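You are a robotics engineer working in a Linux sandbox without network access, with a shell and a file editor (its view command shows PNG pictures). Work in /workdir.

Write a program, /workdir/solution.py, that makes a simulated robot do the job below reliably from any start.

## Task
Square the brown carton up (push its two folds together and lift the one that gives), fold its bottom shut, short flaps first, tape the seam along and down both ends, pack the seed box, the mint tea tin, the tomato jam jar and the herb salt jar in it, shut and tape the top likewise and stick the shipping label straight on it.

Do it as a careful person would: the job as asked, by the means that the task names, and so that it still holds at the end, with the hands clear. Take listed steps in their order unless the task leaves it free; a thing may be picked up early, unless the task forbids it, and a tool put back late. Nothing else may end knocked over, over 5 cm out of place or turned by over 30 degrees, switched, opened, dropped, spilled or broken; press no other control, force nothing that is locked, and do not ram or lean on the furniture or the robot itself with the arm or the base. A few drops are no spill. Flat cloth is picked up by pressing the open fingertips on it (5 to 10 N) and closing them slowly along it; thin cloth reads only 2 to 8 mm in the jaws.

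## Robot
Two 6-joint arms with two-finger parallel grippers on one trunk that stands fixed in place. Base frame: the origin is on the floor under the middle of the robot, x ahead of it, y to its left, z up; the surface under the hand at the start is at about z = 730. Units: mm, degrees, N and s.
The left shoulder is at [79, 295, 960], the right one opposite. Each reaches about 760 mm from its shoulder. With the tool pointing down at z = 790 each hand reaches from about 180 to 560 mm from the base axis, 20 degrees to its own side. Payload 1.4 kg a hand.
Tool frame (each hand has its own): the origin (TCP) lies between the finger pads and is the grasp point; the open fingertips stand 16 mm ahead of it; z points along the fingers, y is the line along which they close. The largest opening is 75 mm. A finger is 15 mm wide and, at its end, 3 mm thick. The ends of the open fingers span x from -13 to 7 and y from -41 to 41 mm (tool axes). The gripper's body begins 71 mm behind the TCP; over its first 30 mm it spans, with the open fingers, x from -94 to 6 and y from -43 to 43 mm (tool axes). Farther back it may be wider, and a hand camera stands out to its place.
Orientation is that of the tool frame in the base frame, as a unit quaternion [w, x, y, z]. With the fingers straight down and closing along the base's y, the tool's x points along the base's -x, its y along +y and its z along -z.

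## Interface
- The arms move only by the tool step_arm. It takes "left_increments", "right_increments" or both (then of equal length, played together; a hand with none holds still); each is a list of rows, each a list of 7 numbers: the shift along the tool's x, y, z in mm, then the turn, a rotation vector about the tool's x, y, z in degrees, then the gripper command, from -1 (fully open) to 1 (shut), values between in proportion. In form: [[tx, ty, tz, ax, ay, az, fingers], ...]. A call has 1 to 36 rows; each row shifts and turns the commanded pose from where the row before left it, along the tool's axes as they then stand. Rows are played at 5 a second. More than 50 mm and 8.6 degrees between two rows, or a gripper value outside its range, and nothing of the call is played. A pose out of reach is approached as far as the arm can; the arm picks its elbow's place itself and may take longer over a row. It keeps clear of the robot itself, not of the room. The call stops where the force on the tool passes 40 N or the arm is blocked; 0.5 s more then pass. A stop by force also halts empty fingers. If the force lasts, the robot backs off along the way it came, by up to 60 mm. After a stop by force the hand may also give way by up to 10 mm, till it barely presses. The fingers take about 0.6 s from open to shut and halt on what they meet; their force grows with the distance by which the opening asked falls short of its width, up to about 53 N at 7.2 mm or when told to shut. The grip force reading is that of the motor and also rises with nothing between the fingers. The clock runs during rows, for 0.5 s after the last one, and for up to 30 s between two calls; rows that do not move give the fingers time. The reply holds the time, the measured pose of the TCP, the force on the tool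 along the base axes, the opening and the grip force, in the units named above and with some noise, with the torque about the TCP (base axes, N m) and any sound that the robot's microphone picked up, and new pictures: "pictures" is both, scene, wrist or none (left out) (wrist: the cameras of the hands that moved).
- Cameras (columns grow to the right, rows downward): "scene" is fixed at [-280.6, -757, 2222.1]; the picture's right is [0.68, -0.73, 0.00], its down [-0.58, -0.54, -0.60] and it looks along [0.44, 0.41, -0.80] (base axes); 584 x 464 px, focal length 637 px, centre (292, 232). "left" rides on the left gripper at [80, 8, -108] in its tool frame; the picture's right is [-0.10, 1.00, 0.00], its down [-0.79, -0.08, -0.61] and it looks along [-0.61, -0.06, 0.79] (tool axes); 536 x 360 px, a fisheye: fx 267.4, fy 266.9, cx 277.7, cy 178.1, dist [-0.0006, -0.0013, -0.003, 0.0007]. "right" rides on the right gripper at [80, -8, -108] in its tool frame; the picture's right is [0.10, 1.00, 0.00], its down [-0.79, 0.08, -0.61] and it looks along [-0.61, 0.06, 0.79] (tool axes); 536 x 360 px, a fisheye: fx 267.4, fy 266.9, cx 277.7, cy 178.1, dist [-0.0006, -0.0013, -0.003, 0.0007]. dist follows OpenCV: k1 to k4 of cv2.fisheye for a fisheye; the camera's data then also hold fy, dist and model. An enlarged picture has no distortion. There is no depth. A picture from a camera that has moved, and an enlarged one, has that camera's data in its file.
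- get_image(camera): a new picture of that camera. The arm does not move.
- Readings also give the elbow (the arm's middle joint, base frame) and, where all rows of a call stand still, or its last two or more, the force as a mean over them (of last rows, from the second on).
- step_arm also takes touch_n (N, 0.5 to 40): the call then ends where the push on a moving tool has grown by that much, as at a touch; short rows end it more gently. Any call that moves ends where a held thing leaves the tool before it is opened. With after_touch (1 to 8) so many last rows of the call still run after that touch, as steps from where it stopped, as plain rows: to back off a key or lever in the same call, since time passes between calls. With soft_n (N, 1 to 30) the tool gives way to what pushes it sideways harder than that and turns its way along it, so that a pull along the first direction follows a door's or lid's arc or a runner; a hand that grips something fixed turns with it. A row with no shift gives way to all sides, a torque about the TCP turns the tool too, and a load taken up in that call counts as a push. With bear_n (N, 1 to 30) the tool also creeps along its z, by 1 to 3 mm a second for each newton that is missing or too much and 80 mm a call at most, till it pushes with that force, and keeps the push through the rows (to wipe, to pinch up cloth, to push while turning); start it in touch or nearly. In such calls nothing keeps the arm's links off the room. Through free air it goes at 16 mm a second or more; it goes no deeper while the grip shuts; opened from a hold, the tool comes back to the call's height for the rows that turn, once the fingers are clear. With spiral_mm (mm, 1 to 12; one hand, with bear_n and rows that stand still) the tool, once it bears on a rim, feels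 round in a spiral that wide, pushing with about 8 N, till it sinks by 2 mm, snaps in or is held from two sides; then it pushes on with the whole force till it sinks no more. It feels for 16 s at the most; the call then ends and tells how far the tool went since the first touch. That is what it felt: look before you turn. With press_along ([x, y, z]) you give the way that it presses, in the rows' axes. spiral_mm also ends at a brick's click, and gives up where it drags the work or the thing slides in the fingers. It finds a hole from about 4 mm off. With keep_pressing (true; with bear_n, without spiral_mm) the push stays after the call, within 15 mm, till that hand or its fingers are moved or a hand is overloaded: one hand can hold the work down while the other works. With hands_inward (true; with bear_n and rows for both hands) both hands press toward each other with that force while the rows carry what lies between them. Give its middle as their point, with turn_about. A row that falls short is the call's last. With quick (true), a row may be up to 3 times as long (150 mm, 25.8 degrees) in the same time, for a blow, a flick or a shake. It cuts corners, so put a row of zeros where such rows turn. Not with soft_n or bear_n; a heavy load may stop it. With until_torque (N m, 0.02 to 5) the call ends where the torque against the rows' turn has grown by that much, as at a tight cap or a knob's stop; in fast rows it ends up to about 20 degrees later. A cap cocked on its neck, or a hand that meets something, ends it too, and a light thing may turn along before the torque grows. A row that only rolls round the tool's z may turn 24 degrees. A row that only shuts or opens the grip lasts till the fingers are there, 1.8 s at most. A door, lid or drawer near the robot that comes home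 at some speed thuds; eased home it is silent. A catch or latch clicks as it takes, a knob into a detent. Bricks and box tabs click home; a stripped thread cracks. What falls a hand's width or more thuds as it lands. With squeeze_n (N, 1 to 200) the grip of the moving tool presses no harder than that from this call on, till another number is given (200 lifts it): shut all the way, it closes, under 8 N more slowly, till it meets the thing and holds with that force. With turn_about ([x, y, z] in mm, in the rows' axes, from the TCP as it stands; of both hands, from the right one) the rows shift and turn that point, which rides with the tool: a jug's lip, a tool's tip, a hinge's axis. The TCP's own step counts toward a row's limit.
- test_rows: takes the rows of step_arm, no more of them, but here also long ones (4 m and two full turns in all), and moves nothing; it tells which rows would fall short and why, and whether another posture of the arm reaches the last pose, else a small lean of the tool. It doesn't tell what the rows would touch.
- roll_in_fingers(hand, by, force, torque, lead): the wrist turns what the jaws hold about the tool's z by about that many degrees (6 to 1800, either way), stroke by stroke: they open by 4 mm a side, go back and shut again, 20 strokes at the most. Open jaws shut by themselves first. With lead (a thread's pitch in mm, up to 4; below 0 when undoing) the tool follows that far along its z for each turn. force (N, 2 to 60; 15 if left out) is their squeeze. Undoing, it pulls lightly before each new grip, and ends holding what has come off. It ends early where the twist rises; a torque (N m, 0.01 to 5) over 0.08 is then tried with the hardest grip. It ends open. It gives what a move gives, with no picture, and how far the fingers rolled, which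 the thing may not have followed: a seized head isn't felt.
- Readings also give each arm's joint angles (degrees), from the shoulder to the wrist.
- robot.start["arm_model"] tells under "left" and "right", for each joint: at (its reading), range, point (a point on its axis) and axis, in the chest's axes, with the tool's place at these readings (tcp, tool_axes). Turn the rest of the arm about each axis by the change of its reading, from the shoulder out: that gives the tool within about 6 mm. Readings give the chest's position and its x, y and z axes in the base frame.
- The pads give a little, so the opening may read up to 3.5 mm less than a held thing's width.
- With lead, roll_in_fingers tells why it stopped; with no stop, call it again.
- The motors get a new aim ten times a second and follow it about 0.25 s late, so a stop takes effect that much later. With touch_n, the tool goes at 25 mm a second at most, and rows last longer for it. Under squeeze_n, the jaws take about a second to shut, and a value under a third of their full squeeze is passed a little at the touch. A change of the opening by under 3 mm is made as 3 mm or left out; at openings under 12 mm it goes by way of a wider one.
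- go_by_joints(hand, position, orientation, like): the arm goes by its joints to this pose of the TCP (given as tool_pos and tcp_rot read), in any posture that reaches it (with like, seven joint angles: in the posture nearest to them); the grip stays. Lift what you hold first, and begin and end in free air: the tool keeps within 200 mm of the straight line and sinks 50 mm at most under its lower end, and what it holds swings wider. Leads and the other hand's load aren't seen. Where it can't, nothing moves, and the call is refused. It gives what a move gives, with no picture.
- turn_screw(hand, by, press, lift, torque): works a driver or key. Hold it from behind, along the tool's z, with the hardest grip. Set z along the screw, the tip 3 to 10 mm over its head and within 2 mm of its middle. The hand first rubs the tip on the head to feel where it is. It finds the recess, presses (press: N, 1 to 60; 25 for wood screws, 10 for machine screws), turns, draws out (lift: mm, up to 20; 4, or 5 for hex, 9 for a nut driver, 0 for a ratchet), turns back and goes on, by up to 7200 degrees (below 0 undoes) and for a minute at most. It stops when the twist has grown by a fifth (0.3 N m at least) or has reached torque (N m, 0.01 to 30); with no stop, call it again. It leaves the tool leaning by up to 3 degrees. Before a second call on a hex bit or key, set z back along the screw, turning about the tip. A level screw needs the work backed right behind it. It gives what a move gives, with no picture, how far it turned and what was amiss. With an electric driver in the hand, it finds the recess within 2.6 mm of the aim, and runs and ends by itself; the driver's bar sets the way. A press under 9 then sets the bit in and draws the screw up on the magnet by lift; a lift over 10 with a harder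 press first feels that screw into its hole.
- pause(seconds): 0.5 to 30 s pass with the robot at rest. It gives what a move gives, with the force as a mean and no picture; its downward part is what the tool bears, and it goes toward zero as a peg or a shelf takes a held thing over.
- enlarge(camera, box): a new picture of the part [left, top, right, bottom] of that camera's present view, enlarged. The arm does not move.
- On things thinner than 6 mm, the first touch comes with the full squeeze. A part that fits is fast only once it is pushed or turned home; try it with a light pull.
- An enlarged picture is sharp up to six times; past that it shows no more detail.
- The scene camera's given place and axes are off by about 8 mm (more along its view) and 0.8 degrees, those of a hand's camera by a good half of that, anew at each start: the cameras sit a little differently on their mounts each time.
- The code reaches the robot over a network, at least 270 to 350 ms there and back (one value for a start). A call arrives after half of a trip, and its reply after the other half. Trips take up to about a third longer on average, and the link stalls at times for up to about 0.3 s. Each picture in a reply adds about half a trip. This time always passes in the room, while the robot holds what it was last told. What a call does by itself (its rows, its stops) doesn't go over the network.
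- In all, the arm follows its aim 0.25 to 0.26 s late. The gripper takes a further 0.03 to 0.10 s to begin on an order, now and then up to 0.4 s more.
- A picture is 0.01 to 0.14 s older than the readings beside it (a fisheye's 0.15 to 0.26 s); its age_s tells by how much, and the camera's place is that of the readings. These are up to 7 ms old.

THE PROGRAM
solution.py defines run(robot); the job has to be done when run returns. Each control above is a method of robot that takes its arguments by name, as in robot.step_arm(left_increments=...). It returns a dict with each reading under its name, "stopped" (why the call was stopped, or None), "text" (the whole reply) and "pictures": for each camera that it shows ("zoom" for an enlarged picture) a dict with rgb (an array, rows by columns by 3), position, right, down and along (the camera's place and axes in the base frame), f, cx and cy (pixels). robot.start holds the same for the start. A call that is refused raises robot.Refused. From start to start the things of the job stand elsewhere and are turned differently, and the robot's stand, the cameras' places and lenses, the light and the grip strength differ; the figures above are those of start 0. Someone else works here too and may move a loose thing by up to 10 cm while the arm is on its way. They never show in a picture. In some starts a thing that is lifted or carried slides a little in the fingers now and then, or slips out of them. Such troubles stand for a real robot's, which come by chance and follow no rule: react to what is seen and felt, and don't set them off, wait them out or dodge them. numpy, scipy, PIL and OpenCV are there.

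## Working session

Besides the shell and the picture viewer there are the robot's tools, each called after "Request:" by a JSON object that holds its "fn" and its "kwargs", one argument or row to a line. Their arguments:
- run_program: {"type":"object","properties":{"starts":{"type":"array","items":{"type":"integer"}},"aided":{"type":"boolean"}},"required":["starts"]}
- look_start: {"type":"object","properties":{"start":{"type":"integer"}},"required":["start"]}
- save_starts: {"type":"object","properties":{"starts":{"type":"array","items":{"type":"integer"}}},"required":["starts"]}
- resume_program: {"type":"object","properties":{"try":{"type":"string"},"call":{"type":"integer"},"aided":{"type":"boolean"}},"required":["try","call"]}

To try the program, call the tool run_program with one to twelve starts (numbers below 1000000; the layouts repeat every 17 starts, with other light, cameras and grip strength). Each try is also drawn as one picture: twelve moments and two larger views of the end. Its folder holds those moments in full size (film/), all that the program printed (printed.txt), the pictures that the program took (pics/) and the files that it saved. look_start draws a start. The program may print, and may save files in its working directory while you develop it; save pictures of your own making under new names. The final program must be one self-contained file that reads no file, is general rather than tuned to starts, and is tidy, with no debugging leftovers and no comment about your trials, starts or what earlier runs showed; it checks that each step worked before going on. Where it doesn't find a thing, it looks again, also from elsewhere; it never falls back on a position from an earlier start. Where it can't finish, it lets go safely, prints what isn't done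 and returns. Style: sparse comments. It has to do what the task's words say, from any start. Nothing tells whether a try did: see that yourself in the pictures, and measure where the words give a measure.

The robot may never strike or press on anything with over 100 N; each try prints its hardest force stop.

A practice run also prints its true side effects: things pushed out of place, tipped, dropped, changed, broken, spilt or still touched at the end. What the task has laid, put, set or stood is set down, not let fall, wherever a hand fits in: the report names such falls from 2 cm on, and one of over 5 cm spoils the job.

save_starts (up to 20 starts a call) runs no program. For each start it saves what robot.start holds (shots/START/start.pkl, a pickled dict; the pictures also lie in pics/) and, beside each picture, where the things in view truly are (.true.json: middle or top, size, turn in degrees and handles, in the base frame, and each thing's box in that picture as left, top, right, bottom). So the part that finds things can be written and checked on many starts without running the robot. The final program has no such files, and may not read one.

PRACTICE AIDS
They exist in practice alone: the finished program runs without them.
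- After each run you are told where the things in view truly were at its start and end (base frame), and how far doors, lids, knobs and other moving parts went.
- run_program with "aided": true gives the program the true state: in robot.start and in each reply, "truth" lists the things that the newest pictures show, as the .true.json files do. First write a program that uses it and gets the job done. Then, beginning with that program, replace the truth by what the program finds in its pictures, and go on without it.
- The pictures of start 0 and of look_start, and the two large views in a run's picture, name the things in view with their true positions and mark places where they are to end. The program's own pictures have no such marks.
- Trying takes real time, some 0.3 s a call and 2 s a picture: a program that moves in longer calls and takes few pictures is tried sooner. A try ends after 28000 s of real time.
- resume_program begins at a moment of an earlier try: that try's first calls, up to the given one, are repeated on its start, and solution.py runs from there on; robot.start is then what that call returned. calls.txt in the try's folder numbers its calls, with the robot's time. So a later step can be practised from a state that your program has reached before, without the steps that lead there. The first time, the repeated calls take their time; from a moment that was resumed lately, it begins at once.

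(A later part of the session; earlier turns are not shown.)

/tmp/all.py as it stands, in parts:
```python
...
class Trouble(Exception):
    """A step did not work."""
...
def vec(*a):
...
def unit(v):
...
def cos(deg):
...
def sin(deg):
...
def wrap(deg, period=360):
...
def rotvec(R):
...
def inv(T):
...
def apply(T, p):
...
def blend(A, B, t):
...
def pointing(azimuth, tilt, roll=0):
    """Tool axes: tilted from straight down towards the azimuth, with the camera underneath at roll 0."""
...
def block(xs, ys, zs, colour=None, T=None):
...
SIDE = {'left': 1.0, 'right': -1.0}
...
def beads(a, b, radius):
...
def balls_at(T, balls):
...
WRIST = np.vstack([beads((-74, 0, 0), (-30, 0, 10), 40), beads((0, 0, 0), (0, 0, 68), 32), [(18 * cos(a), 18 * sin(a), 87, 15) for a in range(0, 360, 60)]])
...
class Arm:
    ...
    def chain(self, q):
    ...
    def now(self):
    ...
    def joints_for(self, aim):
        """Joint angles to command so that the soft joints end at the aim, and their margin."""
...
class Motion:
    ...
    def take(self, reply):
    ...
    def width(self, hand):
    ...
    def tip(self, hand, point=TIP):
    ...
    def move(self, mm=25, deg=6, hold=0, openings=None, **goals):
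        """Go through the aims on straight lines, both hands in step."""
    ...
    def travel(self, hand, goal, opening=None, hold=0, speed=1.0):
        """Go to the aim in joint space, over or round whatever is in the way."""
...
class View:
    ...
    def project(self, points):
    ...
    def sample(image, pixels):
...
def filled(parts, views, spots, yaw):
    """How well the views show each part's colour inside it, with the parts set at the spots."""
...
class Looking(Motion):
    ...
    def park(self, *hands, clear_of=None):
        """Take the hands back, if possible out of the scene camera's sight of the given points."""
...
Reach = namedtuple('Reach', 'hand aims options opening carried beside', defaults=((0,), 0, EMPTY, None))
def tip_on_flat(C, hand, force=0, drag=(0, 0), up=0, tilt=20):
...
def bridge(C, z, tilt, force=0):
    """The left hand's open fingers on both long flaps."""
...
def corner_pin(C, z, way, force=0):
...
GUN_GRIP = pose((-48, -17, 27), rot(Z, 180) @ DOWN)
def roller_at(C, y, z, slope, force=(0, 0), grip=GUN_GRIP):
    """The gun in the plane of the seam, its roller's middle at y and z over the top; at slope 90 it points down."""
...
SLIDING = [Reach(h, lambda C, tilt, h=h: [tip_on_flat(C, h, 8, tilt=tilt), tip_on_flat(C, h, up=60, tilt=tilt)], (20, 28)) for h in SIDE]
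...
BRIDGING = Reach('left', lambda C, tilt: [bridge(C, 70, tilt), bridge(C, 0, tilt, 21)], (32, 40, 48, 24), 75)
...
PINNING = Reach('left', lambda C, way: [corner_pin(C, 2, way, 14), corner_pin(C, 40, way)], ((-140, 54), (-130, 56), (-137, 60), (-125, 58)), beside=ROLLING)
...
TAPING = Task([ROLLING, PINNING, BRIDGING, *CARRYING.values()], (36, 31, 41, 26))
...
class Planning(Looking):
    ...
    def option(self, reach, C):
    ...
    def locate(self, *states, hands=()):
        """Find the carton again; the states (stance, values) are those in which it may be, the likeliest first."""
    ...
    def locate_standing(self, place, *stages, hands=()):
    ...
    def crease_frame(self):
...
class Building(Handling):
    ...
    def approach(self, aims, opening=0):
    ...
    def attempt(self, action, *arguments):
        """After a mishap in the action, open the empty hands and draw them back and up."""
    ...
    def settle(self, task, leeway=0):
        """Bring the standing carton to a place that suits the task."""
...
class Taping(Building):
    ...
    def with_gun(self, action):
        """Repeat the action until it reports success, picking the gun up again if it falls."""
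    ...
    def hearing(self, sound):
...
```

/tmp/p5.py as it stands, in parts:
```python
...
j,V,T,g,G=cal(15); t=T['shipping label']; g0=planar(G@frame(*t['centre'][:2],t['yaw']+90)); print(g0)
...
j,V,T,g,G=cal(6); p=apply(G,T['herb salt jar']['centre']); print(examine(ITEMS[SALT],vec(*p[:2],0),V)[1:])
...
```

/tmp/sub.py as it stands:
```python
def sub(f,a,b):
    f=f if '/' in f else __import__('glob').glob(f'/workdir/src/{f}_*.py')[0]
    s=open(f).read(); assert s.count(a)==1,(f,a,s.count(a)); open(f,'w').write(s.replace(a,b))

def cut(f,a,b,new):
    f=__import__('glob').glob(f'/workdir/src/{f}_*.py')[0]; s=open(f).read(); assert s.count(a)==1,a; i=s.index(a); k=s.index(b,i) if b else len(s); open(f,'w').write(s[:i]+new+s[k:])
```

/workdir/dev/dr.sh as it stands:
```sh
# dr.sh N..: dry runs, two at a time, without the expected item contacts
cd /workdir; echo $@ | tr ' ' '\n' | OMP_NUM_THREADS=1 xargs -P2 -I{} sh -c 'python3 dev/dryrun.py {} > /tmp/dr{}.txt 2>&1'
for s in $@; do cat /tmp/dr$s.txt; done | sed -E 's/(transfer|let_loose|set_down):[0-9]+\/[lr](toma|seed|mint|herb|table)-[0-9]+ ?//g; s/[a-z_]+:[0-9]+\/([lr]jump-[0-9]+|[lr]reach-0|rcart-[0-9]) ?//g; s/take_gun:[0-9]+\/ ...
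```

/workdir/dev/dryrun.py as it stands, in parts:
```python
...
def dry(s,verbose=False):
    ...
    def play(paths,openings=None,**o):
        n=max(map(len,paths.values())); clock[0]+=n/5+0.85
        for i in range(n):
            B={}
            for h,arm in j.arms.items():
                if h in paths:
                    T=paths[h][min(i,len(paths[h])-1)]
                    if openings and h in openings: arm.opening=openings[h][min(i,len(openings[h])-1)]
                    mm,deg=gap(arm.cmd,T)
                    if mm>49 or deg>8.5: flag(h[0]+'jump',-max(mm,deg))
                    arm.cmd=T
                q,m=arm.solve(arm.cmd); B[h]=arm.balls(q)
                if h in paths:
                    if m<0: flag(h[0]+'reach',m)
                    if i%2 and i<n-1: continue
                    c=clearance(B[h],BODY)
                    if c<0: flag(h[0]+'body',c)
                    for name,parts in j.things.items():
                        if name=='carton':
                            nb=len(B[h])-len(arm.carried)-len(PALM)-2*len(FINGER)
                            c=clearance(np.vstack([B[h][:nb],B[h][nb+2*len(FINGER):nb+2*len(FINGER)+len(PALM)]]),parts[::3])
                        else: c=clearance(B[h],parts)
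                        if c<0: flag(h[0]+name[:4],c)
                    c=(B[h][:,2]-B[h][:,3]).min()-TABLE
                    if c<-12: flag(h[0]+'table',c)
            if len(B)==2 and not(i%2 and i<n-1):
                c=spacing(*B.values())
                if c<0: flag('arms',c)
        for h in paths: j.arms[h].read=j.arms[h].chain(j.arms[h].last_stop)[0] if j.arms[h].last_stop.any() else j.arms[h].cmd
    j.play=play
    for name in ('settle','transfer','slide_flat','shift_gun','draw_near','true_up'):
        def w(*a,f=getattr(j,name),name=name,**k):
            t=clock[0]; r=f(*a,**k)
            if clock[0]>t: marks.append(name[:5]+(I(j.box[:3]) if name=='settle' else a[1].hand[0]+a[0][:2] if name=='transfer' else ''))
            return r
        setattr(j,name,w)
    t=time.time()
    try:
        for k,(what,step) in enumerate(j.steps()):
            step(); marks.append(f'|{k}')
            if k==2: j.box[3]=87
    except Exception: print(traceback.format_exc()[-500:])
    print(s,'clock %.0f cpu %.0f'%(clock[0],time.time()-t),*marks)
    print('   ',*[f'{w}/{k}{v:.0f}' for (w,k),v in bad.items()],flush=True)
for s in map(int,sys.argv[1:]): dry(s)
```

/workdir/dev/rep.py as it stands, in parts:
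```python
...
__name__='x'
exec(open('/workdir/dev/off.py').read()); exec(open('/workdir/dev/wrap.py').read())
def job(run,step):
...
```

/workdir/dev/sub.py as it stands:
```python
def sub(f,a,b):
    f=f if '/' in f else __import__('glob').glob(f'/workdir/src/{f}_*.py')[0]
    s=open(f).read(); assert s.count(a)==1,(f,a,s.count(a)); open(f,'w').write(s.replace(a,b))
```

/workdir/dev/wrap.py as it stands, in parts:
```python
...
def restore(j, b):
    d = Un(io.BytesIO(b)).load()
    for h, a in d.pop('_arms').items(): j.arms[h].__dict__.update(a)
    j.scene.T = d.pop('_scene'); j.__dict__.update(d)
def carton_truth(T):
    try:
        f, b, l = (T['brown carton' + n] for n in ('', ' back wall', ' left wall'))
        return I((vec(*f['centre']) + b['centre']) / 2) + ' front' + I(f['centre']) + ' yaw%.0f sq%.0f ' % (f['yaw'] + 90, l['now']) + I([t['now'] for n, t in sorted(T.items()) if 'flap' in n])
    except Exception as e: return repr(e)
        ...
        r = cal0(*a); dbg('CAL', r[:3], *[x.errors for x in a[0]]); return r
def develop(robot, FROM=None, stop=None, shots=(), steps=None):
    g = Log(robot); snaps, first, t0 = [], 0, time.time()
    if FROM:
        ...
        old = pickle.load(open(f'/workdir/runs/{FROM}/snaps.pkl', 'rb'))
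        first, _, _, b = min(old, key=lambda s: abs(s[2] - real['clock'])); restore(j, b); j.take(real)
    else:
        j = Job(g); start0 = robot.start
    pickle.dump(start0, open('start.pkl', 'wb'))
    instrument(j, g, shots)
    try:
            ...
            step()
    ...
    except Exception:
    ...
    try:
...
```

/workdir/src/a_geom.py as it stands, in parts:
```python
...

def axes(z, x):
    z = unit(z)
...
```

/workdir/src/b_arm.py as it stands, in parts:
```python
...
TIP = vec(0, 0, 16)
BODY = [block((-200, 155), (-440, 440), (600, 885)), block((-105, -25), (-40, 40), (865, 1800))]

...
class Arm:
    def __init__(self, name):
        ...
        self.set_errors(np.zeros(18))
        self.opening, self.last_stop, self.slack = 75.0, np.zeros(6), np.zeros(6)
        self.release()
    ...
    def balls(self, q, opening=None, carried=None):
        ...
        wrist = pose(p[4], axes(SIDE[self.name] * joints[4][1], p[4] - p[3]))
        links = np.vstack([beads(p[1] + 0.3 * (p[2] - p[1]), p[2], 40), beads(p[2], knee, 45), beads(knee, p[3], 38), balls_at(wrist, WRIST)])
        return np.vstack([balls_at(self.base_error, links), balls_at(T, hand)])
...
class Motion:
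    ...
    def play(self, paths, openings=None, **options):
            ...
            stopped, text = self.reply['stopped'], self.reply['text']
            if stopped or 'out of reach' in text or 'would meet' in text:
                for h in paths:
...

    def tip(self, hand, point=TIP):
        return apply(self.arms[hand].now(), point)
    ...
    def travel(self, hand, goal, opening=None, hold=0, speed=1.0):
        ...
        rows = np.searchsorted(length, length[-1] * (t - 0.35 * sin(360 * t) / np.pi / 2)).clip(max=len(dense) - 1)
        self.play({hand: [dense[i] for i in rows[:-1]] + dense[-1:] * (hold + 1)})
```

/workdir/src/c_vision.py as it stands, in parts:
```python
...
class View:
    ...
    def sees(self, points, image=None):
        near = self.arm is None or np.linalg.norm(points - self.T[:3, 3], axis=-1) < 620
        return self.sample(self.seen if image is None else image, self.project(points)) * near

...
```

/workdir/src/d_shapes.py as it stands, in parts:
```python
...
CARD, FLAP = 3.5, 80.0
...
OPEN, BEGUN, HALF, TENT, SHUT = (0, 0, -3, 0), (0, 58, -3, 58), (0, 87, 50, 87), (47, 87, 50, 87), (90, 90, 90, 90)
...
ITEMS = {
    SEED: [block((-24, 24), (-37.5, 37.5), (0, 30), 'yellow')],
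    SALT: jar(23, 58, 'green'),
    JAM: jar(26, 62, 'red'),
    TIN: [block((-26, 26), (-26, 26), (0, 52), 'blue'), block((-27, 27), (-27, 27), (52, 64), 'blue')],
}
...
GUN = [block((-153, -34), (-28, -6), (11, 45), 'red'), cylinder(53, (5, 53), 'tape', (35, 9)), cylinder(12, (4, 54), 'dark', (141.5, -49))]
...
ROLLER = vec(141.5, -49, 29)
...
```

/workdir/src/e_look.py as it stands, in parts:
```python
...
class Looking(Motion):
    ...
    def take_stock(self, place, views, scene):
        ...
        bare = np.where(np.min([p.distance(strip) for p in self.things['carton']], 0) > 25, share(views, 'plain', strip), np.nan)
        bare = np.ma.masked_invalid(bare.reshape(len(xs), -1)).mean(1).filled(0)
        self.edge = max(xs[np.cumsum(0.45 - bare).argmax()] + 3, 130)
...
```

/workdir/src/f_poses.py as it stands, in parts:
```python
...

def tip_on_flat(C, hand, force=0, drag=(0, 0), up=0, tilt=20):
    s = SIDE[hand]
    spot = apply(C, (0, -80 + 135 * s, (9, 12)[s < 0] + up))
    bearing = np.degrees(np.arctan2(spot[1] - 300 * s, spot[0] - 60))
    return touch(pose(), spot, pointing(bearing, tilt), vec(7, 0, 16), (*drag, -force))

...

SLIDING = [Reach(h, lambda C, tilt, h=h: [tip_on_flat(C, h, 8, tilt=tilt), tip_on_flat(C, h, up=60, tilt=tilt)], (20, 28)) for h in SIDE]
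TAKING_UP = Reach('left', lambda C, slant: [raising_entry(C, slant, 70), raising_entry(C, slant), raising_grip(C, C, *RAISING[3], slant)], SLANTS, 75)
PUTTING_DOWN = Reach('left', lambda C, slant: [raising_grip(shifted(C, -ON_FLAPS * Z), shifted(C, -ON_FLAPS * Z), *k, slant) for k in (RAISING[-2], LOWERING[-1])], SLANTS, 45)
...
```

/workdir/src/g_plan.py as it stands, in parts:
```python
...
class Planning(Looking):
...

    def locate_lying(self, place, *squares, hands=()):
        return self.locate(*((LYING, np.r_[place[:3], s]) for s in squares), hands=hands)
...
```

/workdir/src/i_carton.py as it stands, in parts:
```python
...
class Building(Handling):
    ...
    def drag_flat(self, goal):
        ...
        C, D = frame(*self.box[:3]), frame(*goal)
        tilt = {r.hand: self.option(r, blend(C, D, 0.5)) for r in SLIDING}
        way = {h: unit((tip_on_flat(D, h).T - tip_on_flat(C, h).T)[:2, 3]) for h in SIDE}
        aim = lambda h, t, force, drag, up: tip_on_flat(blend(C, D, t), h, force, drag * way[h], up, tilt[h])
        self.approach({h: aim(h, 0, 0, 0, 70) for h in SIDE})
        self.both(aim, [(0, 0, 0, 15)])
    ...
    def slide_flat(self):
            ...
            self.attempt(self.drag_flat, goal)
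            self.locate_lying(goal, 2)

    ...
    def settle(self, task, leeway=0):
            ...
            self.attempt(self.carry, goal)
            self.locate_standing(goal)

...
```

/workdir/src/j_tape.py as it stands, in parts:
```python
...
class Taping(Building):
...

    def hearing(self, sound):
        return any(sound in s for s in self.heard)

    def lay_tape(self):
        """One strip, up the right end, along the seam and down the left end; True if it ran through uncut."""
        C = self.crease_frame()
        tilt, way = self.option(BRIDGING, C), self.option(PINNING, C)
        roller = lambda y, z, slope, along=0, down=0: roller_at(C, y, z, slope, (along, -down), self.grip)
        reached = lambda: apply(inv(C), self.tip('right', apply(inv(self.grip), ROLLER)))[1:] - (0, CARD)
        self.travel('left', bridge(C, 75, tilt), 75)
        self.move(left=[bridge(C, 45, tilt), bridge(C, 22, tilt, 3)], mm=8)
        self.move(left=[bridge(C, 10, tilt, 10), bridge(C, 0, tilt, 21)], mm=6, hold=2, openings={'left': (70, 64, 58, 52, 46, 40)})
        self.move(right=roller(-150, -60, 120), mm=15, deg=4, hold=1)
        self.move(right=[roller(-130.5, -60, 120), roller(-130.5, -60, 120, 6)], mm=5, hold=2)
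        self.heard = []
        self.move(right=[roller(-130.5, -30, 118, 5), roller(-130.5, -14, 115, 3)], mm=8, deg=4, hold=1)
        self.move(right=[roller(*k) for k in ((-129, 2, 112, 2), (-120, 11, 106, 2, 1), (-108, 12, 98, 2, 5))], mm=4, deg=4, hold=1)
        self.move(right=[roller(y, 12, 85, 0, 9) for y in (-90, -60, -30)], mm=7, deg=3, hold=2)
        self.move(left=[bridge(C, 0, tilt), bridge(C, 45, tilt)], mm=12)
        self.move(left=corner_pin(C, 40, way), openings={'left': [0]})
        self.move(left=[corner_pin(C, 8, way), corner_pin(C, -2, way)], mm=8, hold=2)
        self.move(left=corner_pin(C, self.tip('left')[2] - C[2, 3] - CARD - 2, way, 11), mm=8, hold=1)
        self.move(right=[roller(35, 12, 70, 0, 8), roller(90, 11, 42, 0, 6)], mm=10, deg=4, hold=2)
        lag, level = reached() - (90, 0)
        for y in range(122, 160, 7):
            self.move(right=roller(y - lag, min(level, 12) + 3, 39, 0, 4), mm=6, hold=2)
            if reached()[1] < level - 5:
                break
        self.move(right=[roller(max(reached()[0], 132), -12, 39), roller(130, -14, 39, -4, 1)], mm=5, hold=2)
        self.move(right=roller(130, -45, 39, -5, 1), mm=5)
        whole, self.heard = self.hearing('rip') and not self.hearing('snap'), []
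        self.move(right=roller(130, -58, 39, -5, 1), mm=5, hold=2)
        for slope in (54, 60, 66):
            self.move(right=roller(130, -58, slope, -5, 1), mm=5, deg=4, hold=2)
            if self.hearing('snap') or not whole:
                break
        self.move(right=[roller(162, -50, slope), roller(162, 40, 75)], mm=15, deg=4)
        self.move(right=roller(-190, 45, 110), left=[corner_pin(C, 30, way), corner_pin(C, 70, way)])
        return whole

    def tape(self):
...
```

```bash
cd /workdir; cat > /tmp/e1.py <<'E'
exec(open('/tmp/sub.py').read())
sub('a','''def axes(z, x):''','''def quaternion(R):
    v = rotvec(R)
    return np.r_[cos(np.linalg.norm(v) / 2), sin(np.linalg.norm(v) / 2) * unit(v)]


def axes(z, x):''')
sub('b','block((-200, 155), (-440, 440), (600, 885))','block((-200, 166), (-440, 440), (600, 892))')
sub('b','''        links = np.vstack([beads(p[1] + 0.3 * (p[2] - p[1]), p[2], 40), beads(p[2], knee, 45), beads(knee, p[3], 38), balls_at(wrist, WRIST)])''',
'''        links = np.vstack([beads(p[1] + 0.3 * (p[2] - p[1]), p[2], 40), beads(p[2] - 22 * joints[2][1], p[2] + 22 * joints[2][1], 45),
                           beads(p[2], knee, 45), beads(knee, p[3], 38), balls_at(wrist, WRIST)])''')
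sub('b','''        self.opening, self.last_stop, self.slack = 75.0, np.zeros(6), np.zeros(6)''','''        self.opening, self.last_stop, self.slack, self.adrift = 75.0, np.zeros(6), np.zeros(6), False''')
cut('b','''            if stopped or 'out of reach' in text or 'would meet' in text:''','''    def tip(self''','''            for h in paths:
                if (stopped or f'{h} hand out of reach' in text) and (stopped or not self.anchor(h)):
                    arm = self.arms[h]
                    arm.cmd = arm.chain(arm.joints_for(arm.now())[0])[0] if arm.load else arm.read
                    self.anchor(h)
            if stopped:
                raise (Slipped if 'left the tool' in stopped else Trouble)(stopped)

    def anchor(self, hand):
        """Rows are steps from the commanded pose, which a stop or a row that falls short leaves in doubt: set it anew."""
        arm = self.arms[hand]
        arm.adrift = True
        with suppress(self.robot.Refused):
            self.take(self.robot.go_by_joints(hand=hand, position=arm.cmd[:3, 3].tolist(), orientation=quaternion(arm.cmd[:3, :3]).tolist(),
                                              like=self.reply[hand + '_joint angles']))
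            arm.adrift = bool(self.reply['stopped'])
        return not arm.adrift

''')
sub('b','''dense[-1:] * (hold + 1)})
''','''dense[-1:] * (hold + 1)})
        if arm.adrift:
            self.anchor(hand)
''')
sub('c','''        near = self.arm is None or np.linalg.norm(points - self.T[:3, 3], axis=-1) < 620
        return self.sample(self.seen if image is None else image, self.project(points)) * near''','''        values = self.sample(self.seen if image is None else image, self.project(points))
        if self.arm is None:
            return values
        eye = self.T[:3, 3]
        ray = points - eye
        past_body = eye[0] + ray[..., 0] * ((eye[2] - 880) / np.maximum(-ray[..., 2], 1)).clip(0, 1) > 158
        return values * past_body * (np.linalg.norm(ray, axis=-1) < 620)''')
sub('e','''.mean(1).filled(0)''','''.mean(1).filled(0.45)''')
sub('f','''def tip_on_flat(C, hand, force=0, drag=(0, 0), up=0, tilt=20):
    s = SIDE[hand]''','''def tip_on_flat(C, hand, way, force=0, drag=(0, 0), up=0):
    s, (turn, tilt) = SIDE[hand], way''')
sub('f','pointing(bearing, tilt), vec(7, 0, 16), (*drag','pointing(bearing + turn, tilt), vec(7, 0, 16), (*drag')
cut('f','SLIDING = [','TAKING_UP = ','''SLIDING = {h: Reach(h, lambda frames, way, h=h: [tip_on_flat(C, h, way, force, up=up) for C in frames for force, up in ((8, 0), (0, 60))],
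                    list(itertools.product((0, -25, 25, -45), (20, 30)))) for h in SIDE}
''')
cut('i','''        tilt = {r.hand: self.option(r, blend''','''        self.approach({h: aim(h, 0, 0, 0, 70)''','''        way = {h: self.option(SLIDING[h], [C, blend(C, D, 0.5), D]) for h in SIDE}
        ahead = {h: unit((tip_on_flat(D, h, way[h]).T - tip_on_flat(C, h, way[h]).T)[:2, 3]) for h in SIDE}
        aim = lambda h, t, force, drag, up: tip_on_flat(blend(C, D, t), h, way[h], force, drag * ahead[h], up)
''')
sub('i','''            self.locate_lying(goal, 2)''','''            self.locate_moved(goal)''')
sub('i','''            self.locate_standing(goal)''','''            self.locate_moved(goal)''')
sub('g','''    def locate_lying(self''','''    def locate_moved(self, goal):
        return self.locate(*((self.top, np.r_[self.box[:3] + t * (goal - self.box[:3]), self.box[3:]]) for t in (1, 0.5, 0)))

    def locate_lying(self''')
E
python3 /tmp/e1.py; grep -n "SLIDING\|tip_on_flat\|locate_lying\|locate_standing" src/*.py | cut -c1-140; cat src/h_items.py
```

```text
src/f_poses.py:7:def tip_on_flat(C, hand, way, force=0, drag=(0, 0), up=0):
src/f_poses.py:144:SLIDING = {h: Reach(h, lambda frames, way, h=h: [tip_on_flat(C, h, way, force, up=up) for C in frames for force, up in ((
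src/g_plan.py:103:    def locate_standing(self, place, *stages, hands=()):
src/g_plan.py:110:    def locate_lying(self, place, *squares, hands=()):
src/h_items.py:231:            if chosen.level == FLOOR and distance(self.locate_standing(before), before) > 3:
src/i_carton.py:28:        way = {h: self.option(SLIDING[h], [C, blend(C, D, 0.5), D]) for h in SIDE}
src/i_carton.py:29:        ahead = {h: unit((tip_on_flat(D, h, way[h]).T - tip_on_flat(C, h, way[h]).T)[:2, 3]) for h in SIDE}
src/i_carton.py:30:        aim = lambda h, t, force, drag, up: tip_on_flat(blend(C, D, t), h, way[h], force, drag * ahead[h], up)
src/i_carton.py:76:            if self.locate_lying(planar(frame(*self.box[:3]) @ SQUARED), 90, 2, hands=['right'])[3] > 70:
src/i_carton.py:189:                self.locate_standing(self.box, TENT, HALF, BEGUN, hands=['right'])
src/i_carton.py:193:                self.locate_standing(self.box, OPEN, BEGUN, hands=['right'])
src/i_carton.py:197:                self.locate_standing(self.box, BEGUN, OPEN, hands=['left'])
src/i_carton.py:252:        self.locate_standing(self.box, (-4, 0, -4, 0))
src/i_carton.py:257:        self.locate_standing(self.box, hands=['right'])
src/j_tape.py:195:            self.locate_standing(self.box, SHUT, TENT)
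# ---------------------------------------------------------------- the items

UNDER = block((0, 1500), (-1000, 1000), (600, TABLE - 9))
FLOOR = TABLE + 2 * CARD
HOLDS = [(tilt, depth) for depth in (14, 8, 3) for tilt in (0, 10, -10, 22, -18, 35, -26, 45, 53)]

# Where the items go in the carton, and by how much they may lean outwards as they are set down on an edge.
SLOTS = {SEED: ((46,), (0, 5), (20, 24)), JAM: ((0, 10), (-72, -78), (0, 8, 14)), TIN: ((0, 10), (74, 78), (0, 8, 14)), SALT: ((-14,), (0, 6, -6), (0, 6))}
Transfer = namedtuple('Transfer', 'ease hand tilt z pick put level', defaults=[None] * 6)


def size_of(parts):
    return np.ptp(corners_of(parts), axis=0)


def bearing_of(hand, place):
    return np.degrees(np.arctan2(place[1] - 300 * SIDE[hand], place[0] - 60))


def grip_azimuths(parts, yaw):
    """The directions in which the hand may lean with its jaws across the thing's narrow side."""
    length, width, _ = size_of(parts)
    if len(parts[0].outline) > 4 and abs(parts[0].T[2, 2]) > 0.9:
        return list(range(0, 360, 15))
    return [yaw + turn for turn in (0, 180) * int(width < length + 3) + (90, 270) * int(length < width + 3)]


def grips(hand, spot, z, tilt, lifts, level=TABLE):
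    """Poses over the spot (x, y, azimuth, lean); high up the tool leans outwards, as the wrist must."""
    bearing, lean = bearing_of(hand, spot), sum(spot[3:])
    side = np.sign(sin(bearing - spot[2]))
    T = frame(*spot[:3], level) @ pose(-25 * side * Y, rot(X, side * lean)) @ pose((0, 25 * side, z), pointing(0, tilt))
    return [pose(T[:3, 3] + up * Z, rot(rot(Z, bearing) @ Y, min(lean - max(up - 90, 0) / 7, 0)) @ T[:3, :3]) for up in lifts]


def lifts_over(level):
    return (0, 20, 45, 75) + (110, 150, 190) * (level > TABLE)


def reaching(hand, C, x, y, azimuth, lean, *grip):
    return grips(hand, (*planar(C @ frame(x, y, azimuth)), lean), *grip)


PACKING = Task([
    Reach('right', lambda C, _: [T for k in ((5, 76, -90, 8, 58, -18), (5, -76, 90, 8, 58, -18), (46, 0, 90, 20, 27, 0)) for T in reaching('right', C, *k, (0, 75, 190), FLOOR)], (0,), 60),
    *(Reach(h, lambda C, azimuth, h=h: reaching(h, C, -20, 195, azimuth, 0, 45, 0, (0, 75)), (0, 45, -45), 75) for h in SIDE), *CARRYING.values(),
], (0, -8, 8), ys=(-119, 255))


class Handling(Planning):
    def free_spots(self, name):
        """Places on bare table with room for an item and for the fingers around it."""
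        return self.vacant(self.ground, name, 62)

    def picks(self, name, hand, place, plan, floor=-np.inf):
        shape = self.known[name].parts
        azimuths = sorted(grip_azimuths(shape, place[2]), key=lambda a: abs(wrap(a - bearing_of(hand, place))))
        reach = Reach(hand, lambda _, spot: grips(hand, spot, plan.z, plan.tilt, (0, 35, 75)),
                      [(*place[:2], a) for a in azimuths], min(size_of(shape)[:2].min() + 20, 75))
        return self.ease(reach, None, self.obstacles(name) + [UNDER], floor)

    def puts(self, name, hand, spots, level):
        """For each way to hold the item, the best of the spots to set it down on."""
        size, plans = size_of(self.known[name].parts), []
        for k, (tilt, depth) in enumerate(HOLDS):
            z = max(size[2] - depth, 22)
            reach = Reach(hand, lambda _, spot: grips(hand, spot, z, tilt, lifts_over(level), level), spots, size[:2].min() + 7)
            easy, put = self.ease(reach, None, self.obstacles(name) + [UNDER], max([p.ease - 3 for p in plans], default=-np.inf) if level > TABLE else 0)
            if put is not None:
                plans.append(Transfer(min(easy, 5.5) - 0.04 * k, hand, tilt, z, None, put, level))
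        return sorted(plans, key=lambda plan: -plan.ease)

    def with_pick(self, name, plans):
        best = Transfer(-np.inf)
        for plan in plans:
            if plan.ease > best.ease:
                easy, pick = self.picks(name, plan.hand, self.known[name].place, plan, best.ease)
                best = best if pick is None else plan._replace(ease=min(easy, plan.ease), pick=pick)
        return best

    def find_again(self, name, views, hand):
        """Find a thing at its known place, near it, or else anywhere."""
        old = self.known[name]
        seen = examine(old.parts, old.place, views)
        if seen.score < 0.42:
            views = views + self.look(hand, around(old.place, 120, 40) + 30 * Z, 2, (260, 380))
            seen = max(examine(old.parts, old.place, views), self.search(name, views, around(old.place, 150), True), key=lambda s: s.score)
        return self.note(name, seen) if seen.score > 0.4 else self.seek(name, views, True)

    def transfer(self, name, plan):
        """Carry an item as planned; False if it is not where the plan took it to be."""
        hand, arm, old = plan.hand, self.arms[plan.hand], self.known[name]
        size, width = size_of(old.parts), size_of(old.parts)[:2].min()
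        self.park(OTHER[hand])
        self.travel(hand, grips(hand, plan.pick, plan.z, plan.tilt, [75])[0], min(width + 20, 75), hold=2)
        self.find_again(name, [self.view(hand)], hand)
        seen = self.known[name]
        azimuth = min(grip_azimuths(seen.parts, seen.place[2]), key=lambda a: abs(wrap(a - plan.pick[2])))
        if seen.parts is not old.parts or distance((*seen.place[:2], wrap(azimuth - plan.pick[2])), (*plan.pick[:2], 0)) > 20:
            return False
        pick = grips(hand, (*seen.place[:2], azimuth), plan.z, plan.tilt, (0, 20, 45, 75))
        put = grips(hand, plan.put, plan.z, plan.tilt, lifts_over(plan.level), plan.level)
        if gap(arm.now(), pick[-1])[0] > 30:
            self.travel(hand, pick[-1])
        self.known[name] = seen._replace(score=0)
        self.move(**{hand: pick[2::-1]}, mm=14, hold=2)
        self.jaws(hand, 0, hold=4, squeeze_n=35)
        arm.carried = np.array([(*apply(inv(pick[0]), corners_of(self.things.pop(name)).mean(0)), size.max() / 2 + 5)])
        try:
            self.check_grip(hand, width)
            self.move(**{hand: pick[-1]}, mm=15)
            self.set_down(hand, put, width)
        except Slipped:
            self.known[name] = seen._replace(place=vec(*self.tip(hand)[:2], 0), score=0)
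            self.let_loose(hand, width, put[-1])
            raise
        except Trouble:
            self.move(**{hand: [T for T in put if T[2, 3] > self.tip(hand, 0 * Z)[2]] or arm.now()}, mm=15)
            self.set_down(hand, pick, width)
            self.let_loose(hand, width, *pick[1:])
            raise
        self.known[name] = seen._replace(place=vec(*plan.put[:2], seen.place[2] + plan.put[2] - azimuth))
        self.things[name] = placed(seen.parts, frame(*self.known[name].place, plan.level))
        self.let_loose(hand, width, *put[1:])
        return True

    def set_down(self, hand, poses, width):
        self.travel(hand, poses[-1], hold=1, speed=0.8)
        self.check_grip(hand, width)
        self.move(**{hand: poses[:0:-1]}, mm=15, hold=1)
        self.move(**{hand: poses[0]}, mm=6, hold=2)
        if self.tip(hand, 0 * Z)[2] > poses[0][2, 3] + 12:
            raise Trouble('the hand does not get down')

    def let_loose(self, hand, width, *way_up):
        self.jaws(hand, min(width + 9, 75))
        self.arms[hand].release()
        if len(way_up) > 1:
            self.move(**{hand: list(way_up)}, mm=18)
        else:
            self.rise(hand, by=np.clip(way_up[0][2, 3] - self.tip(hand, 0 * Z)[2], 0, 150))

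    def check_grip(self, hand, width):
        if abs(self.width(hand) + 1 - width) > 6:
            raise Slipped(f'the jaws read {self.width(hand)} mm')

    def draw_near(self, name):
        """Drag an item that is too far off to be gripped, with a fingertip on its top."""
        seen, parts, ways = self.known[name], self.obstacles(name), []
        top = vec(*seen.place[:2], TABLE + size_of(seen.parts)[2])

        def stroke(toward, turn, tilt, roll, short):
            R, back = pointing(toward, tilt, roll), rot(Z, toward + turn) @ -X
            return [touch(pose(), top + short * rot(Z, toward) @ -X + way * back + up * Z, R, TIP, drag * back - force * Z)
                    for way, up, force, drag in ((0, 55, 0, 0), (0, 0, 0, 0), (0, 0, 6, 0), (80, 0, 6, 3), (80, 0, 0, 0), (80, 55, 0, 0))]

        for hand, turn in itertools.product(SIDE, (0, 20, -20, 40, -40)):
            toward = bearing_of(hand, top)
            options = list(itertools.product([toward], [turn], (45, 55, 65), (90, -90), (0, 10)))
            easy, option = self.ease(Reach(hand, lambda _, o: stroke(*o), options), None, parts)
            lane = np.array([(*apply(frame(*top[:2], toward + turn), (-way, 0, 15)), 38) for way in (40, 80)])
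            ways.append((min(easy, clearance(lane, parts) / 2) - abs(turn) / 40, hand, option))
        _, hand, option = max(ways)
        aims = stroke(*option)
        self.park(OTHER[hand])
        self.travel(hand, aims[0], 0)
        self.move(**{hand: aims[1:3]}, mm=8, hold=2)
        self.move(**{hand: aims[3:]}, mm=7)
        self.note(name, seen._replace(place=vec(*apply(aims[3].T, TIP)[:2], seen.place[2])))
        self.jaws(hand, 75, hold=0)
        self.find_again(name, self.look(hand, around(self.known[name].place, 60, 30) + 20 * Z), hand)

    def bring(self, name, choose):
        """Make the transfers that choose() plans until it plans none."""
        for _ in range(10):
            if self.known[name].score == 0:
                self.recover(name)
            plan = choose()
            if plan is None:
                return
            try:
                if plan.pick is None or plan.ease < -1:
                    self.draw_near(name)
                elif self.transfer(name, plan) and plan.level > TABLE:
                    self.packed[name] = plan
            except Trouble as trouble:
                print(f'{name}: {trouble}')
        raise Trouble(f'the {name} could not be moved')

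    def recover(self, name):
        """Find an item that fell."""
        place = self.known[name].place
        self.seek(name, self.look('left' if place[1] > 0 else 'right', around(place, 120, 40) + 20 * Z, 2), True)

    def clear_room(self):
        taken = self.work_room()

        def choose():
            here, gap_at = self.known[name].place, lambda s: min(spacing(np.array([(*s[:2], TABLE + 30, 0)]), taken), 58)
            better = [s for s in self.free_spots(name) if gap_at(s) > gap_at(here) + 8]
            if clearance(taken, self.things[name]) > 10 or not better:
                return None
            best = sorted(better, key=lambda s: np.linalg.norm(s[:2] - here[:2]) - 20 * gap_at(s))
            spots = [(*s[:2], bearing_of('left', s) + turn) for s in best[:40:2] for turn in (0, 50, -50)]
            return self.with_pick(name, self.puts(name, 'left', spots, TABLE))

        for name in sorted(ITEMS, key=lambda n: -self.known[n].place[1]):
            self.bring(name, choose)

    def hand_over(self, name, packing):
        """The left hand's transfer to a spot from which the right hand can pack the item."""
        offset, spots = grip_azimuths(self.known[name].parts, 0)[0], []
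        for s in sorted(self.free_spots(name), key=lambda s: np.hypot(s[0] - 60, s[1] + 300) + 0.3 * np.hypot(s[0] - 60, s[1] - 300))[:60]:
            for azimuth in bearing_of('left', s) + vec(0, 45, -45):
                if len(spots) < 24 and self.picks(name, 'right', (*s[:2], azimuth - offset), packing, 5)[1]:
                    spots.append((*s[:2], azimuth))
        return self.with_pick(name, self.puts(name, 'left', spots, TABLE))

    def pack(self):
        def plan():
            xs, ys, leans = SLOTS[name]
            spots = [(*s[:2], self.box[2] + side + turn, lean) for lean in leans for turn in (0, 8, -8) for side in (90, -90) for s in apply(frame(*self.box[:3]), grid(xs, ys))]
            plans = self.puts(name, 'right', spots, FLOOR)
            direct = self.with_pick(name, plans)
            return direct if direct.ease > min(plans[0].ease - 0.7, ENOUGH) else self.hand_over(name, plans[0])

        def choose():
            if name in self.packed:
                return None
            before, chosen = self.box, plan()
            if chosen.level == FLOOR and distance(self.locate_standing(before), before) > 3:
                return plan()
            return chosen

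        for name in SLOTS:
            self.bring(name, choose)
```

```bash
cd /workdir; cat > /tmp/e2.py <<'E'
exec(open('/tmp/sub.py').read())
cut('j','''    def hearing(self, sound):''',None,'''    def hearing(self, sound):
        return sum(sound in s for s in self.heard)

    def lay_tape(self):
        """One strip, up the right end, along the seam and down the left end; tells which of them it was heard to cover."""
        C, laid = self.crease_frame(), set()
        tilt, way = self.option(BRIDGING, C), self.option(PINNING, C)
        roller = lambda y, z, slope, along=0, down=0: roller_at(C, y, z, slope, (along, -down), self.grip)
        reached = lambda: apply(inv(C), self.tip('right', apply(inv(self.grip), ROLLER)))[1:] - (0, CARD)

        def listen(stretch, rips):
            laid.update([stretch] * (self.hearing('rip') >= rips), ['cut'] * self.hearing('snap'))
            self.heard = []

        self.travel('left', bridge(C, 75, tilt), 75)
        self.move(left=[bridge(C, 45, tilt), bridge(C, 22, tilt, 3)], mm=8)
        self.move(left=[bridge(C, 10, tilt, 10), bridge(C, 0, tilt, 21)], mm=6, hold=2, openings={'left': (70, 64, 58, 52, 46, 40)})
        self.move(right=roller(-150, -60, 120), mm=15, deg=4, hold=1)
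        self.move(right=[roller(-130.5, -60, 120), roller(-130.5, -60, 120, 7)], mm=5, hold=2)
        self.heard = []
        self.move(right=[roller(-130.5, -30, 118, 7), roller(-130.5, -10, 115, 7)], mm=7, deg=4, hold=2)
        wall = reached()[0]
        for z in range(-4, 22, 4):
            self.move(right=roller(-130.5, z, 113, 7), mm=5, hold=1)
            if reached()[0] > wall + 10:
                break
        listen('right end', 1)
        self.move(right=roller(-100, 12, 106, 3, 8), mm=7, deg=4, hold=1)
        self.move(right=[roller(y, 12, 85, 0, 9) for y in (-70, -30)], mm=7, deg=3, hold=2)
        self.move(left=[bridge(C, 0, tilt), bridge(C, 45, tilt)], mm=12)
        self.move(left=corner_pin(C, 40, way), openings={'left': [0]})
        self.move(left=[corner_pin(C, 8, way), corner_pin(C, -2, way)], mm=8, hold=2)
        self.move(left=corner_pin(C, self.tip('left')[2] - C[2, 3] - CARD - 2, way, 15), mm=8, hold=1)
        self.move(right=[roller(35, 12, 70, 0, 9), roller(90, 11, 42, 0, 8)], mm=10, deg=4, hold=2)
        lag, level = reached() - (90, 0)
        for y in range(116, 160, 6):
            self.move(right=roller(y - lag, min(level, 12) + 3, 39, 0, 6), mm=6, hold=2)
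            if reached()[1] < level - 5:
                break
        self.move(right=roller(130, -12, 39, -7, 1), mm=7, hold=2)
        listen('seam', 7)
        for force in (7, 10):
            self.move(right=[roller(130, -12, 39, -force, 1), roller(130, -58, 39, -force, 1)], mm=5, hold=2)
            if self.hearing('rip'):
                break
        listen('left end', 1)
        for slope in (54, 60, 66):
            self.move(right=roller(130, -58, slope, -6, 1), mm=5, deg=4, hold=2)
            if self.hearing('snap'):
                break
        self.move(right=[roller(162, -50, slope), roller(162, 40, 75)], mm=15, deg=4)
        self.move(right=roller(-190, 45, 110), left=[corner_pin(C, 30, way), corner_pin(C, 70, way)])
        return laid

    def tape(self):
        wanted, covered = {'right end', 'seam', 'left end'}, set()
        for spare in (2, 1, 0):
            self.settle(TAPING)
            self.park('left')
            self.with_gun(self.fetch_gun)
            laid = self.attempt(self.lay_tape) or set()
            covered |= laid
            self.park('left')
            self.with_gun(self.return_gun)
            self.locate_standing(self.box, SHUT, TENT, hands=['right'])
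            if min(self.box[4], self.box[6]) > 75 and (laid == wanted or covered >= wanted and not spare):
                return
        raise Trouble('the tape does not hold')


''')
E
python3 /tmp/e2.py; sed -i 's/j.hearing=lambda snd: snd==.rip. or not j.heard and where().endswith(.x.)/j.hearing=lambda snd: 9*(snd=="rip")/' dev/dryrun.py; grep -n hearing dev/dryrun.py; cat dev/pl1.py | head -30; cat dev/off.py
```

```text
14:    j.force=lambda h: vec(0,40,0); j.hearing=lambda snd: 9*(snd=="rip")
exec(open('/workdir/dev/off.py').read())
from layouts import truth
EDGE=[220,230,330,180,230,330,330,230,275,280,180,330,280,130,230,240,180]
FL=[(470,-60,10),(439,-191,20),(514,-158,-6),(360,-37,0),(410,-137,0),(510,-87,0),(468,-92,16),(407,-204,13),(460,-137,0),(453,-174,2),(360,-237,0),(510,-87,0),(460,-37,0),(255,-105,29),(336,-209,3),(397,-143,33),(335,-155,-10)]
GUNS={4:(444,-550,5),2:(596,-534,-11),6:(556,-453,-3),10:(394,-650,5),13:(345,-527,22),15:(505,-469,-4)}
def setup(s):
    r=R_(); r.start=pickle.load(open(f'/workdir/shots/{s}/start.pkl','rb')); j=Job(r); T=truth(s)
    j.edge=EDGE[s]; j.things['beyond']=beyond(j.edge); j.ground=grid(j.edge + np.arange(48, 340, 16), np.arange(-100, min(400,T['wooden tray']['centre'][1]-160) if 'wooden tray' in T else 400, 16))
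    j.note('carton',Seen(FLAT,vec(*FL[s]),1)); j.box=np.r_[FL[s],2]
    g=GUNS.get(s,(j.edge+214,FL[s][1]-413+(FL[s][2]>5)*60,5)); j.note('gun',Seen(GUN,vec(*g),1)); j.gun_home=vec(*g)
    t=T['shipping label']; j.note('label',Seen(LABEL+FEEDER,vec(*t['centre'][:2],t['yaw']+90),1))
    for n in ITEMS: t=T[n]; j.note(n,Seen(ITEMS[n],vec(*t['centre'][:2],t['yaw']+90),1))
    return j
TASKS=((SQUARING, 0), (STANDING_UP, ON_FLAPS), (TAPING, ON_FLAPS), (TURNING_OVER, ON_FLAPS), (OPENING_OUT, ON_BOTTOM), (PACKING, ON_BOTTOM), (FOLDING, ON_BOTTOM), (TAPING, ON_BOTTOM))
if __name__=='__main__':
  for s in map(int,sys.argv[1:]):
    j=setup(s); t=time.time(); taken=j.work_room()
    print(s,'e',j.edge,*['%d,%d,%d:%.0f'%(*j.plan[id(k),top],j.suited(k,top,j.plan[id(k),top],j.fixtures(k))) for k,top in TASKS],'| way:',[n[:4] for n in ITEMS if clearance(taken,j.things[n])<10],'t%.0f'%(time.time()-t),flush=True)
import glob
exec(''.join(open(f).read() for f in sorted(glob.glob('/workdir/src/*.py'))))
import pickle,sys,time; sys.path.insert(0,'/workdir/dev')
from sheet import sheet
np.set_printoptions(precision=1,suppress=True,linewidth=170)
class R_: pass
def load(run):
    r=R_(); r.start,L=pickle.load(open(f'/workdir/runs/{run}/log.pkl','rb')); j=Looking(r); V=[]; T={t['name']:t for t in r.start.get('truth',[])}
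    for n,k,rep in L:
        T.update({t['name']:t for t in rep.get('truth',[])})
        if n=='step_arm':
            j.take(rep)
            for h in SIDE:
                if h+'_increments' in k: j.arms[h].opening=(1-k[h+'_increments'][-1][6])*37.5
        elif n=='get_image':
            V.append(j.view(k['camera'],rep['pictures'][k['camera']])); V[-1].truth={t['name']:t for t in rep.get('truth',[])}
    return j,V,T
def draw(v,shapes,around='plain',scale=1):
    im=np.ascontiguousarray((v.image*210).clip(0,255).astype(np.uint8)[...,::-1]); im=cv2.resize(im,None,fx=scale,fy=scale,interpolation=cv2.INTER_CUBIC)
    for parts in shapes:
        i,l,o=contour(parts,v,5)
        for p in v.project(points_on(parts,i,l)): cv2.circle(im,((p+.5)*scale).astype(int).tolist(),0,(0,0,255),1)
        for p in Edges(parts,v,5,10,around).pixels: cv2.circle(im,((p+.5)*scale).astype(int).tolist(),1,(0,255,0),-1)
    return im
def cal(s):
    j,V,T=load(f'060_start{s}'); e,g=pickle.load(open(f'/tmp/cal{s}.pkl','rb'))
    for h,a in j.arms.items(): a.set_errors(e[h])
    for v in V: v.follow()
    c=T['brown carton']; G=frame(*g)@inv(frame(*c['centre'][:2],c['yaw']+90))
    return j,V,T,g,G
def crop(v,p,r,size=220,shapes=(),around='plain'):
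    u=v.project(vec(*p)); d=np.linalg.norm(v.T[:3,3]-p); k=size/2/(r*v.f[0]/d)
    im=(v.image*210).clip(0,255).astype(np.uint8)[...,::-1]
    im=cv2.warpAffine(im,np.array([[k,0,size/2-k*u[0]],[0,k,size/2-k*u[1]]]),(size,size),flags=cv2.INTER_CUBIC)
    for parts in shapes:
        i,l,o=contour(parts,v,3)
        for q in v.project(points_on(parts,i,l)): cv2.circle(im,((q-u)*k+size/2).astype(int).tolist(),0,(255,0,255),1)
        for q in Edges(parts,v,4,6,around).pixels: cv2.circle(im,((q-u)*k+size/2).astype(int).tolist(),1,(0,255,0),-1)
    return im
def best_views(V,p,n):
    return sorted([v for v in V if v.shows('plain',vec(*p)[None])[1][0]>0.9],key=lambda v:np.linalg.norm(v.T[:3,3]-p))[:n]
```

```bash
cd /workdir; cat > /tmp/e3.py <<'E'
exec(open('/tmp/sub.py').read())
sub('j','''        self.move(right=roller(130, -12, 39, -7, 1), mm=7, hold=2)
''','''        self.move(right=[roller(max(reached()[0], 132), -12, 39, 0, 2), roller(130, -12, 39, -7, 1)], mm=7, hold=2)
''')
W='/workdir/dev/wrap.py'
sub(W,'''j.scene.T = d.pop('_scene'); j.__dict__.update(d)''','''j.scene.T = d.pop('_scene'); j.__dict__.update(d)
    for n, s in j.known.items():
        ref = {'gun': GUN, **ITEMS}.get(n)
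        if ref and np.allclose(s.parts[0].T, ref[0].T): j.known[n] = s._replace(parts=ref)
    if hasattr(j, 'grip') and np.allclose(j.grip, GUN_GRIP): j.grip = GUN_GRIP''')
sub(W,'''def develop(robot, FROM=None, stop=None, shots=(), steps=None):''','''def develop(robot, FROM=None, stop=None, shots=(), steps=None, patch=None):''')
sub(W,'''restore(j, b); j.take(real)
''','''restore(j, b); j.take(real)
        if patch: first = patch(j, first)
        for h, a in j.arms.items():
            a.opening = 75 if j.width(h) > 70 else j.width(h); a.cmd = a.read; j.anchor(h)
''')
E
python3 /tmp/e3.py; tail -32 runs/064_start8/dbg.txt | cut -c1-170 | head -22; sed -n 146,151p runs/064_start0/calls.txt; (sh dev/dr.sh 13 0 > /tmp/d1.txt; cat /tmp/d1.txt)
```

```text
TRANSFER True herb salt jar left ease5.5 0 (462,184,330) (326,76,5)
  401 t1151 travel:435<park:880<locate:1269<locate_standing:1288<choose: L(288,350,1012) f(1,1,1) w55 
  402 t1155 travel:435<park:880<locate:1269<locate_standing:1288<choose: R(89,-544,1032) f(-0,-1,1) w63 
    fit (456,-120,15,92,-1,3,1,-1) q0.89 n151 [0.6 1.1 0.5 0.7 2.  1.3 1.2 1.8] 2
BOX (456,-120,15,92,-1,3,1,-1) true (462,-122,782) front(541,-101,782) yaw15 sq90 (90,-1,90,-1,90,0,90,0)
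  406 t1166 travel:435<transfer:1391<bring:1480<pack:1532<fill:1788 R(327,71,840) f(4,4,0) w66 
NOTE herb salt jar (328,68,-397) 0.59 true (331,67,759) 53
  408 t1170 transfer:1402<bring:1480<pack:1532<fill:1788 R(330,61,766) f(-0,-0,1) w66 
  409 t1172 transfer:1403<bring:1480<pack:1532<fill:1788 R(331,62,765) f(1,2,3) w45 
  410 t1174 transfer:1407<bring:1480<pack:1532<fill:1788 R(331,61,838) f(-0,0,-3) w45 
  411 t1180 travel:435<set_down:1424<transfer:1408<bring:1480<pack:1532< R(447,-132,964) f(3,0,-0) w45 
  412 t1184 set_down:1426<transfer:1408<bring:1480<pack:1532<fill:1788 R(447,-135,797) f(-0,-0,0) w45 
      pic 413 (462,-122,782) front(541,-101,782) yaw15 sq90 (90,-1,90,-1,90,0,90,0)
  414 t1186 set_down:1427<transfer:1408<bring:1480<pack:1532<fill:1788 R(447,-137,777) f(-0,0,-0) w45 
      pic 415 (462,-122,782) front(541,-101,782) yaw15 sq90 (90,-1,90,-1,90,0,90,0)
  416 t1189 let_loose:1432<transfer:1420<bring:1480<pack:1532<fill:1788 R(447,-137,776) f(1,0,0) w55 
  417 t1192 let_loose:1435<transfer:1420<bring:1480<pack:1532<fill:1788 R(450,-131,966) f(3,1,1) w55 
TRANSFER True herb salt jar right ease4.4 0 (326,76,15) (444,-129,-75,0)
  418 t1198 travel:435<park:880<locate:1269<locate_standing:1288<fill:17 R(88,-546,1032) f(0,-2,1) w55 
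  421 t1205 travel:435<look:922<locate:1272<locate_standing:1288<fill:17 R(330,-193,1027) f(-1,0,-1) w55 
    fit (456,-119,15,91,-1,3,1,1) q0.91 n247 [0.5 0.8 0.4 0.5 1.8 1.1 1.1 1.1] 3
BOX (456,-119,15,91,-1,3,1,1) true (462,-122,782) front(541,-101,782) yaw15 sq90 (90,-1,90,-1,90,0,90,0)
146 438.9 s step_arm
147 439.3 s enlarge
148 439.8 s get_image
149 448.2 s step_arm
150 448.5 s get_image
151 455.6 s step_arm
13 clock 1125 cpu 120 translmi |0 slide |1 |2 true_ |3 settl(395,-195,31) |4 settl(395,-195,16) |5 translse transrse transrto transrmi translhe transrhe |6 settl(410,-210,-8) |7 settl(410,-165,31) |8 |9 |10
    open_up:1613/rgun-0 open_up:1614/rgun-6 open_up:1616/rgun-6 lay_tape:2004/arms-4 lay_tape:2007/arms-2 
0 clock 1289 cpu 121 translto |0 slide |1 |2 true_ |3 settl(425,-150,36) shift |4 settl(425,-150,16) |5 translse transrse translto transrto translmi transrmi translhe transrhe |6 settl(425,-195,-8) |7 settl(425,-150,31) |8 shift |9 |10
    lay_tape:2004/arms-6 lay_tape:2007/arms-3 
```

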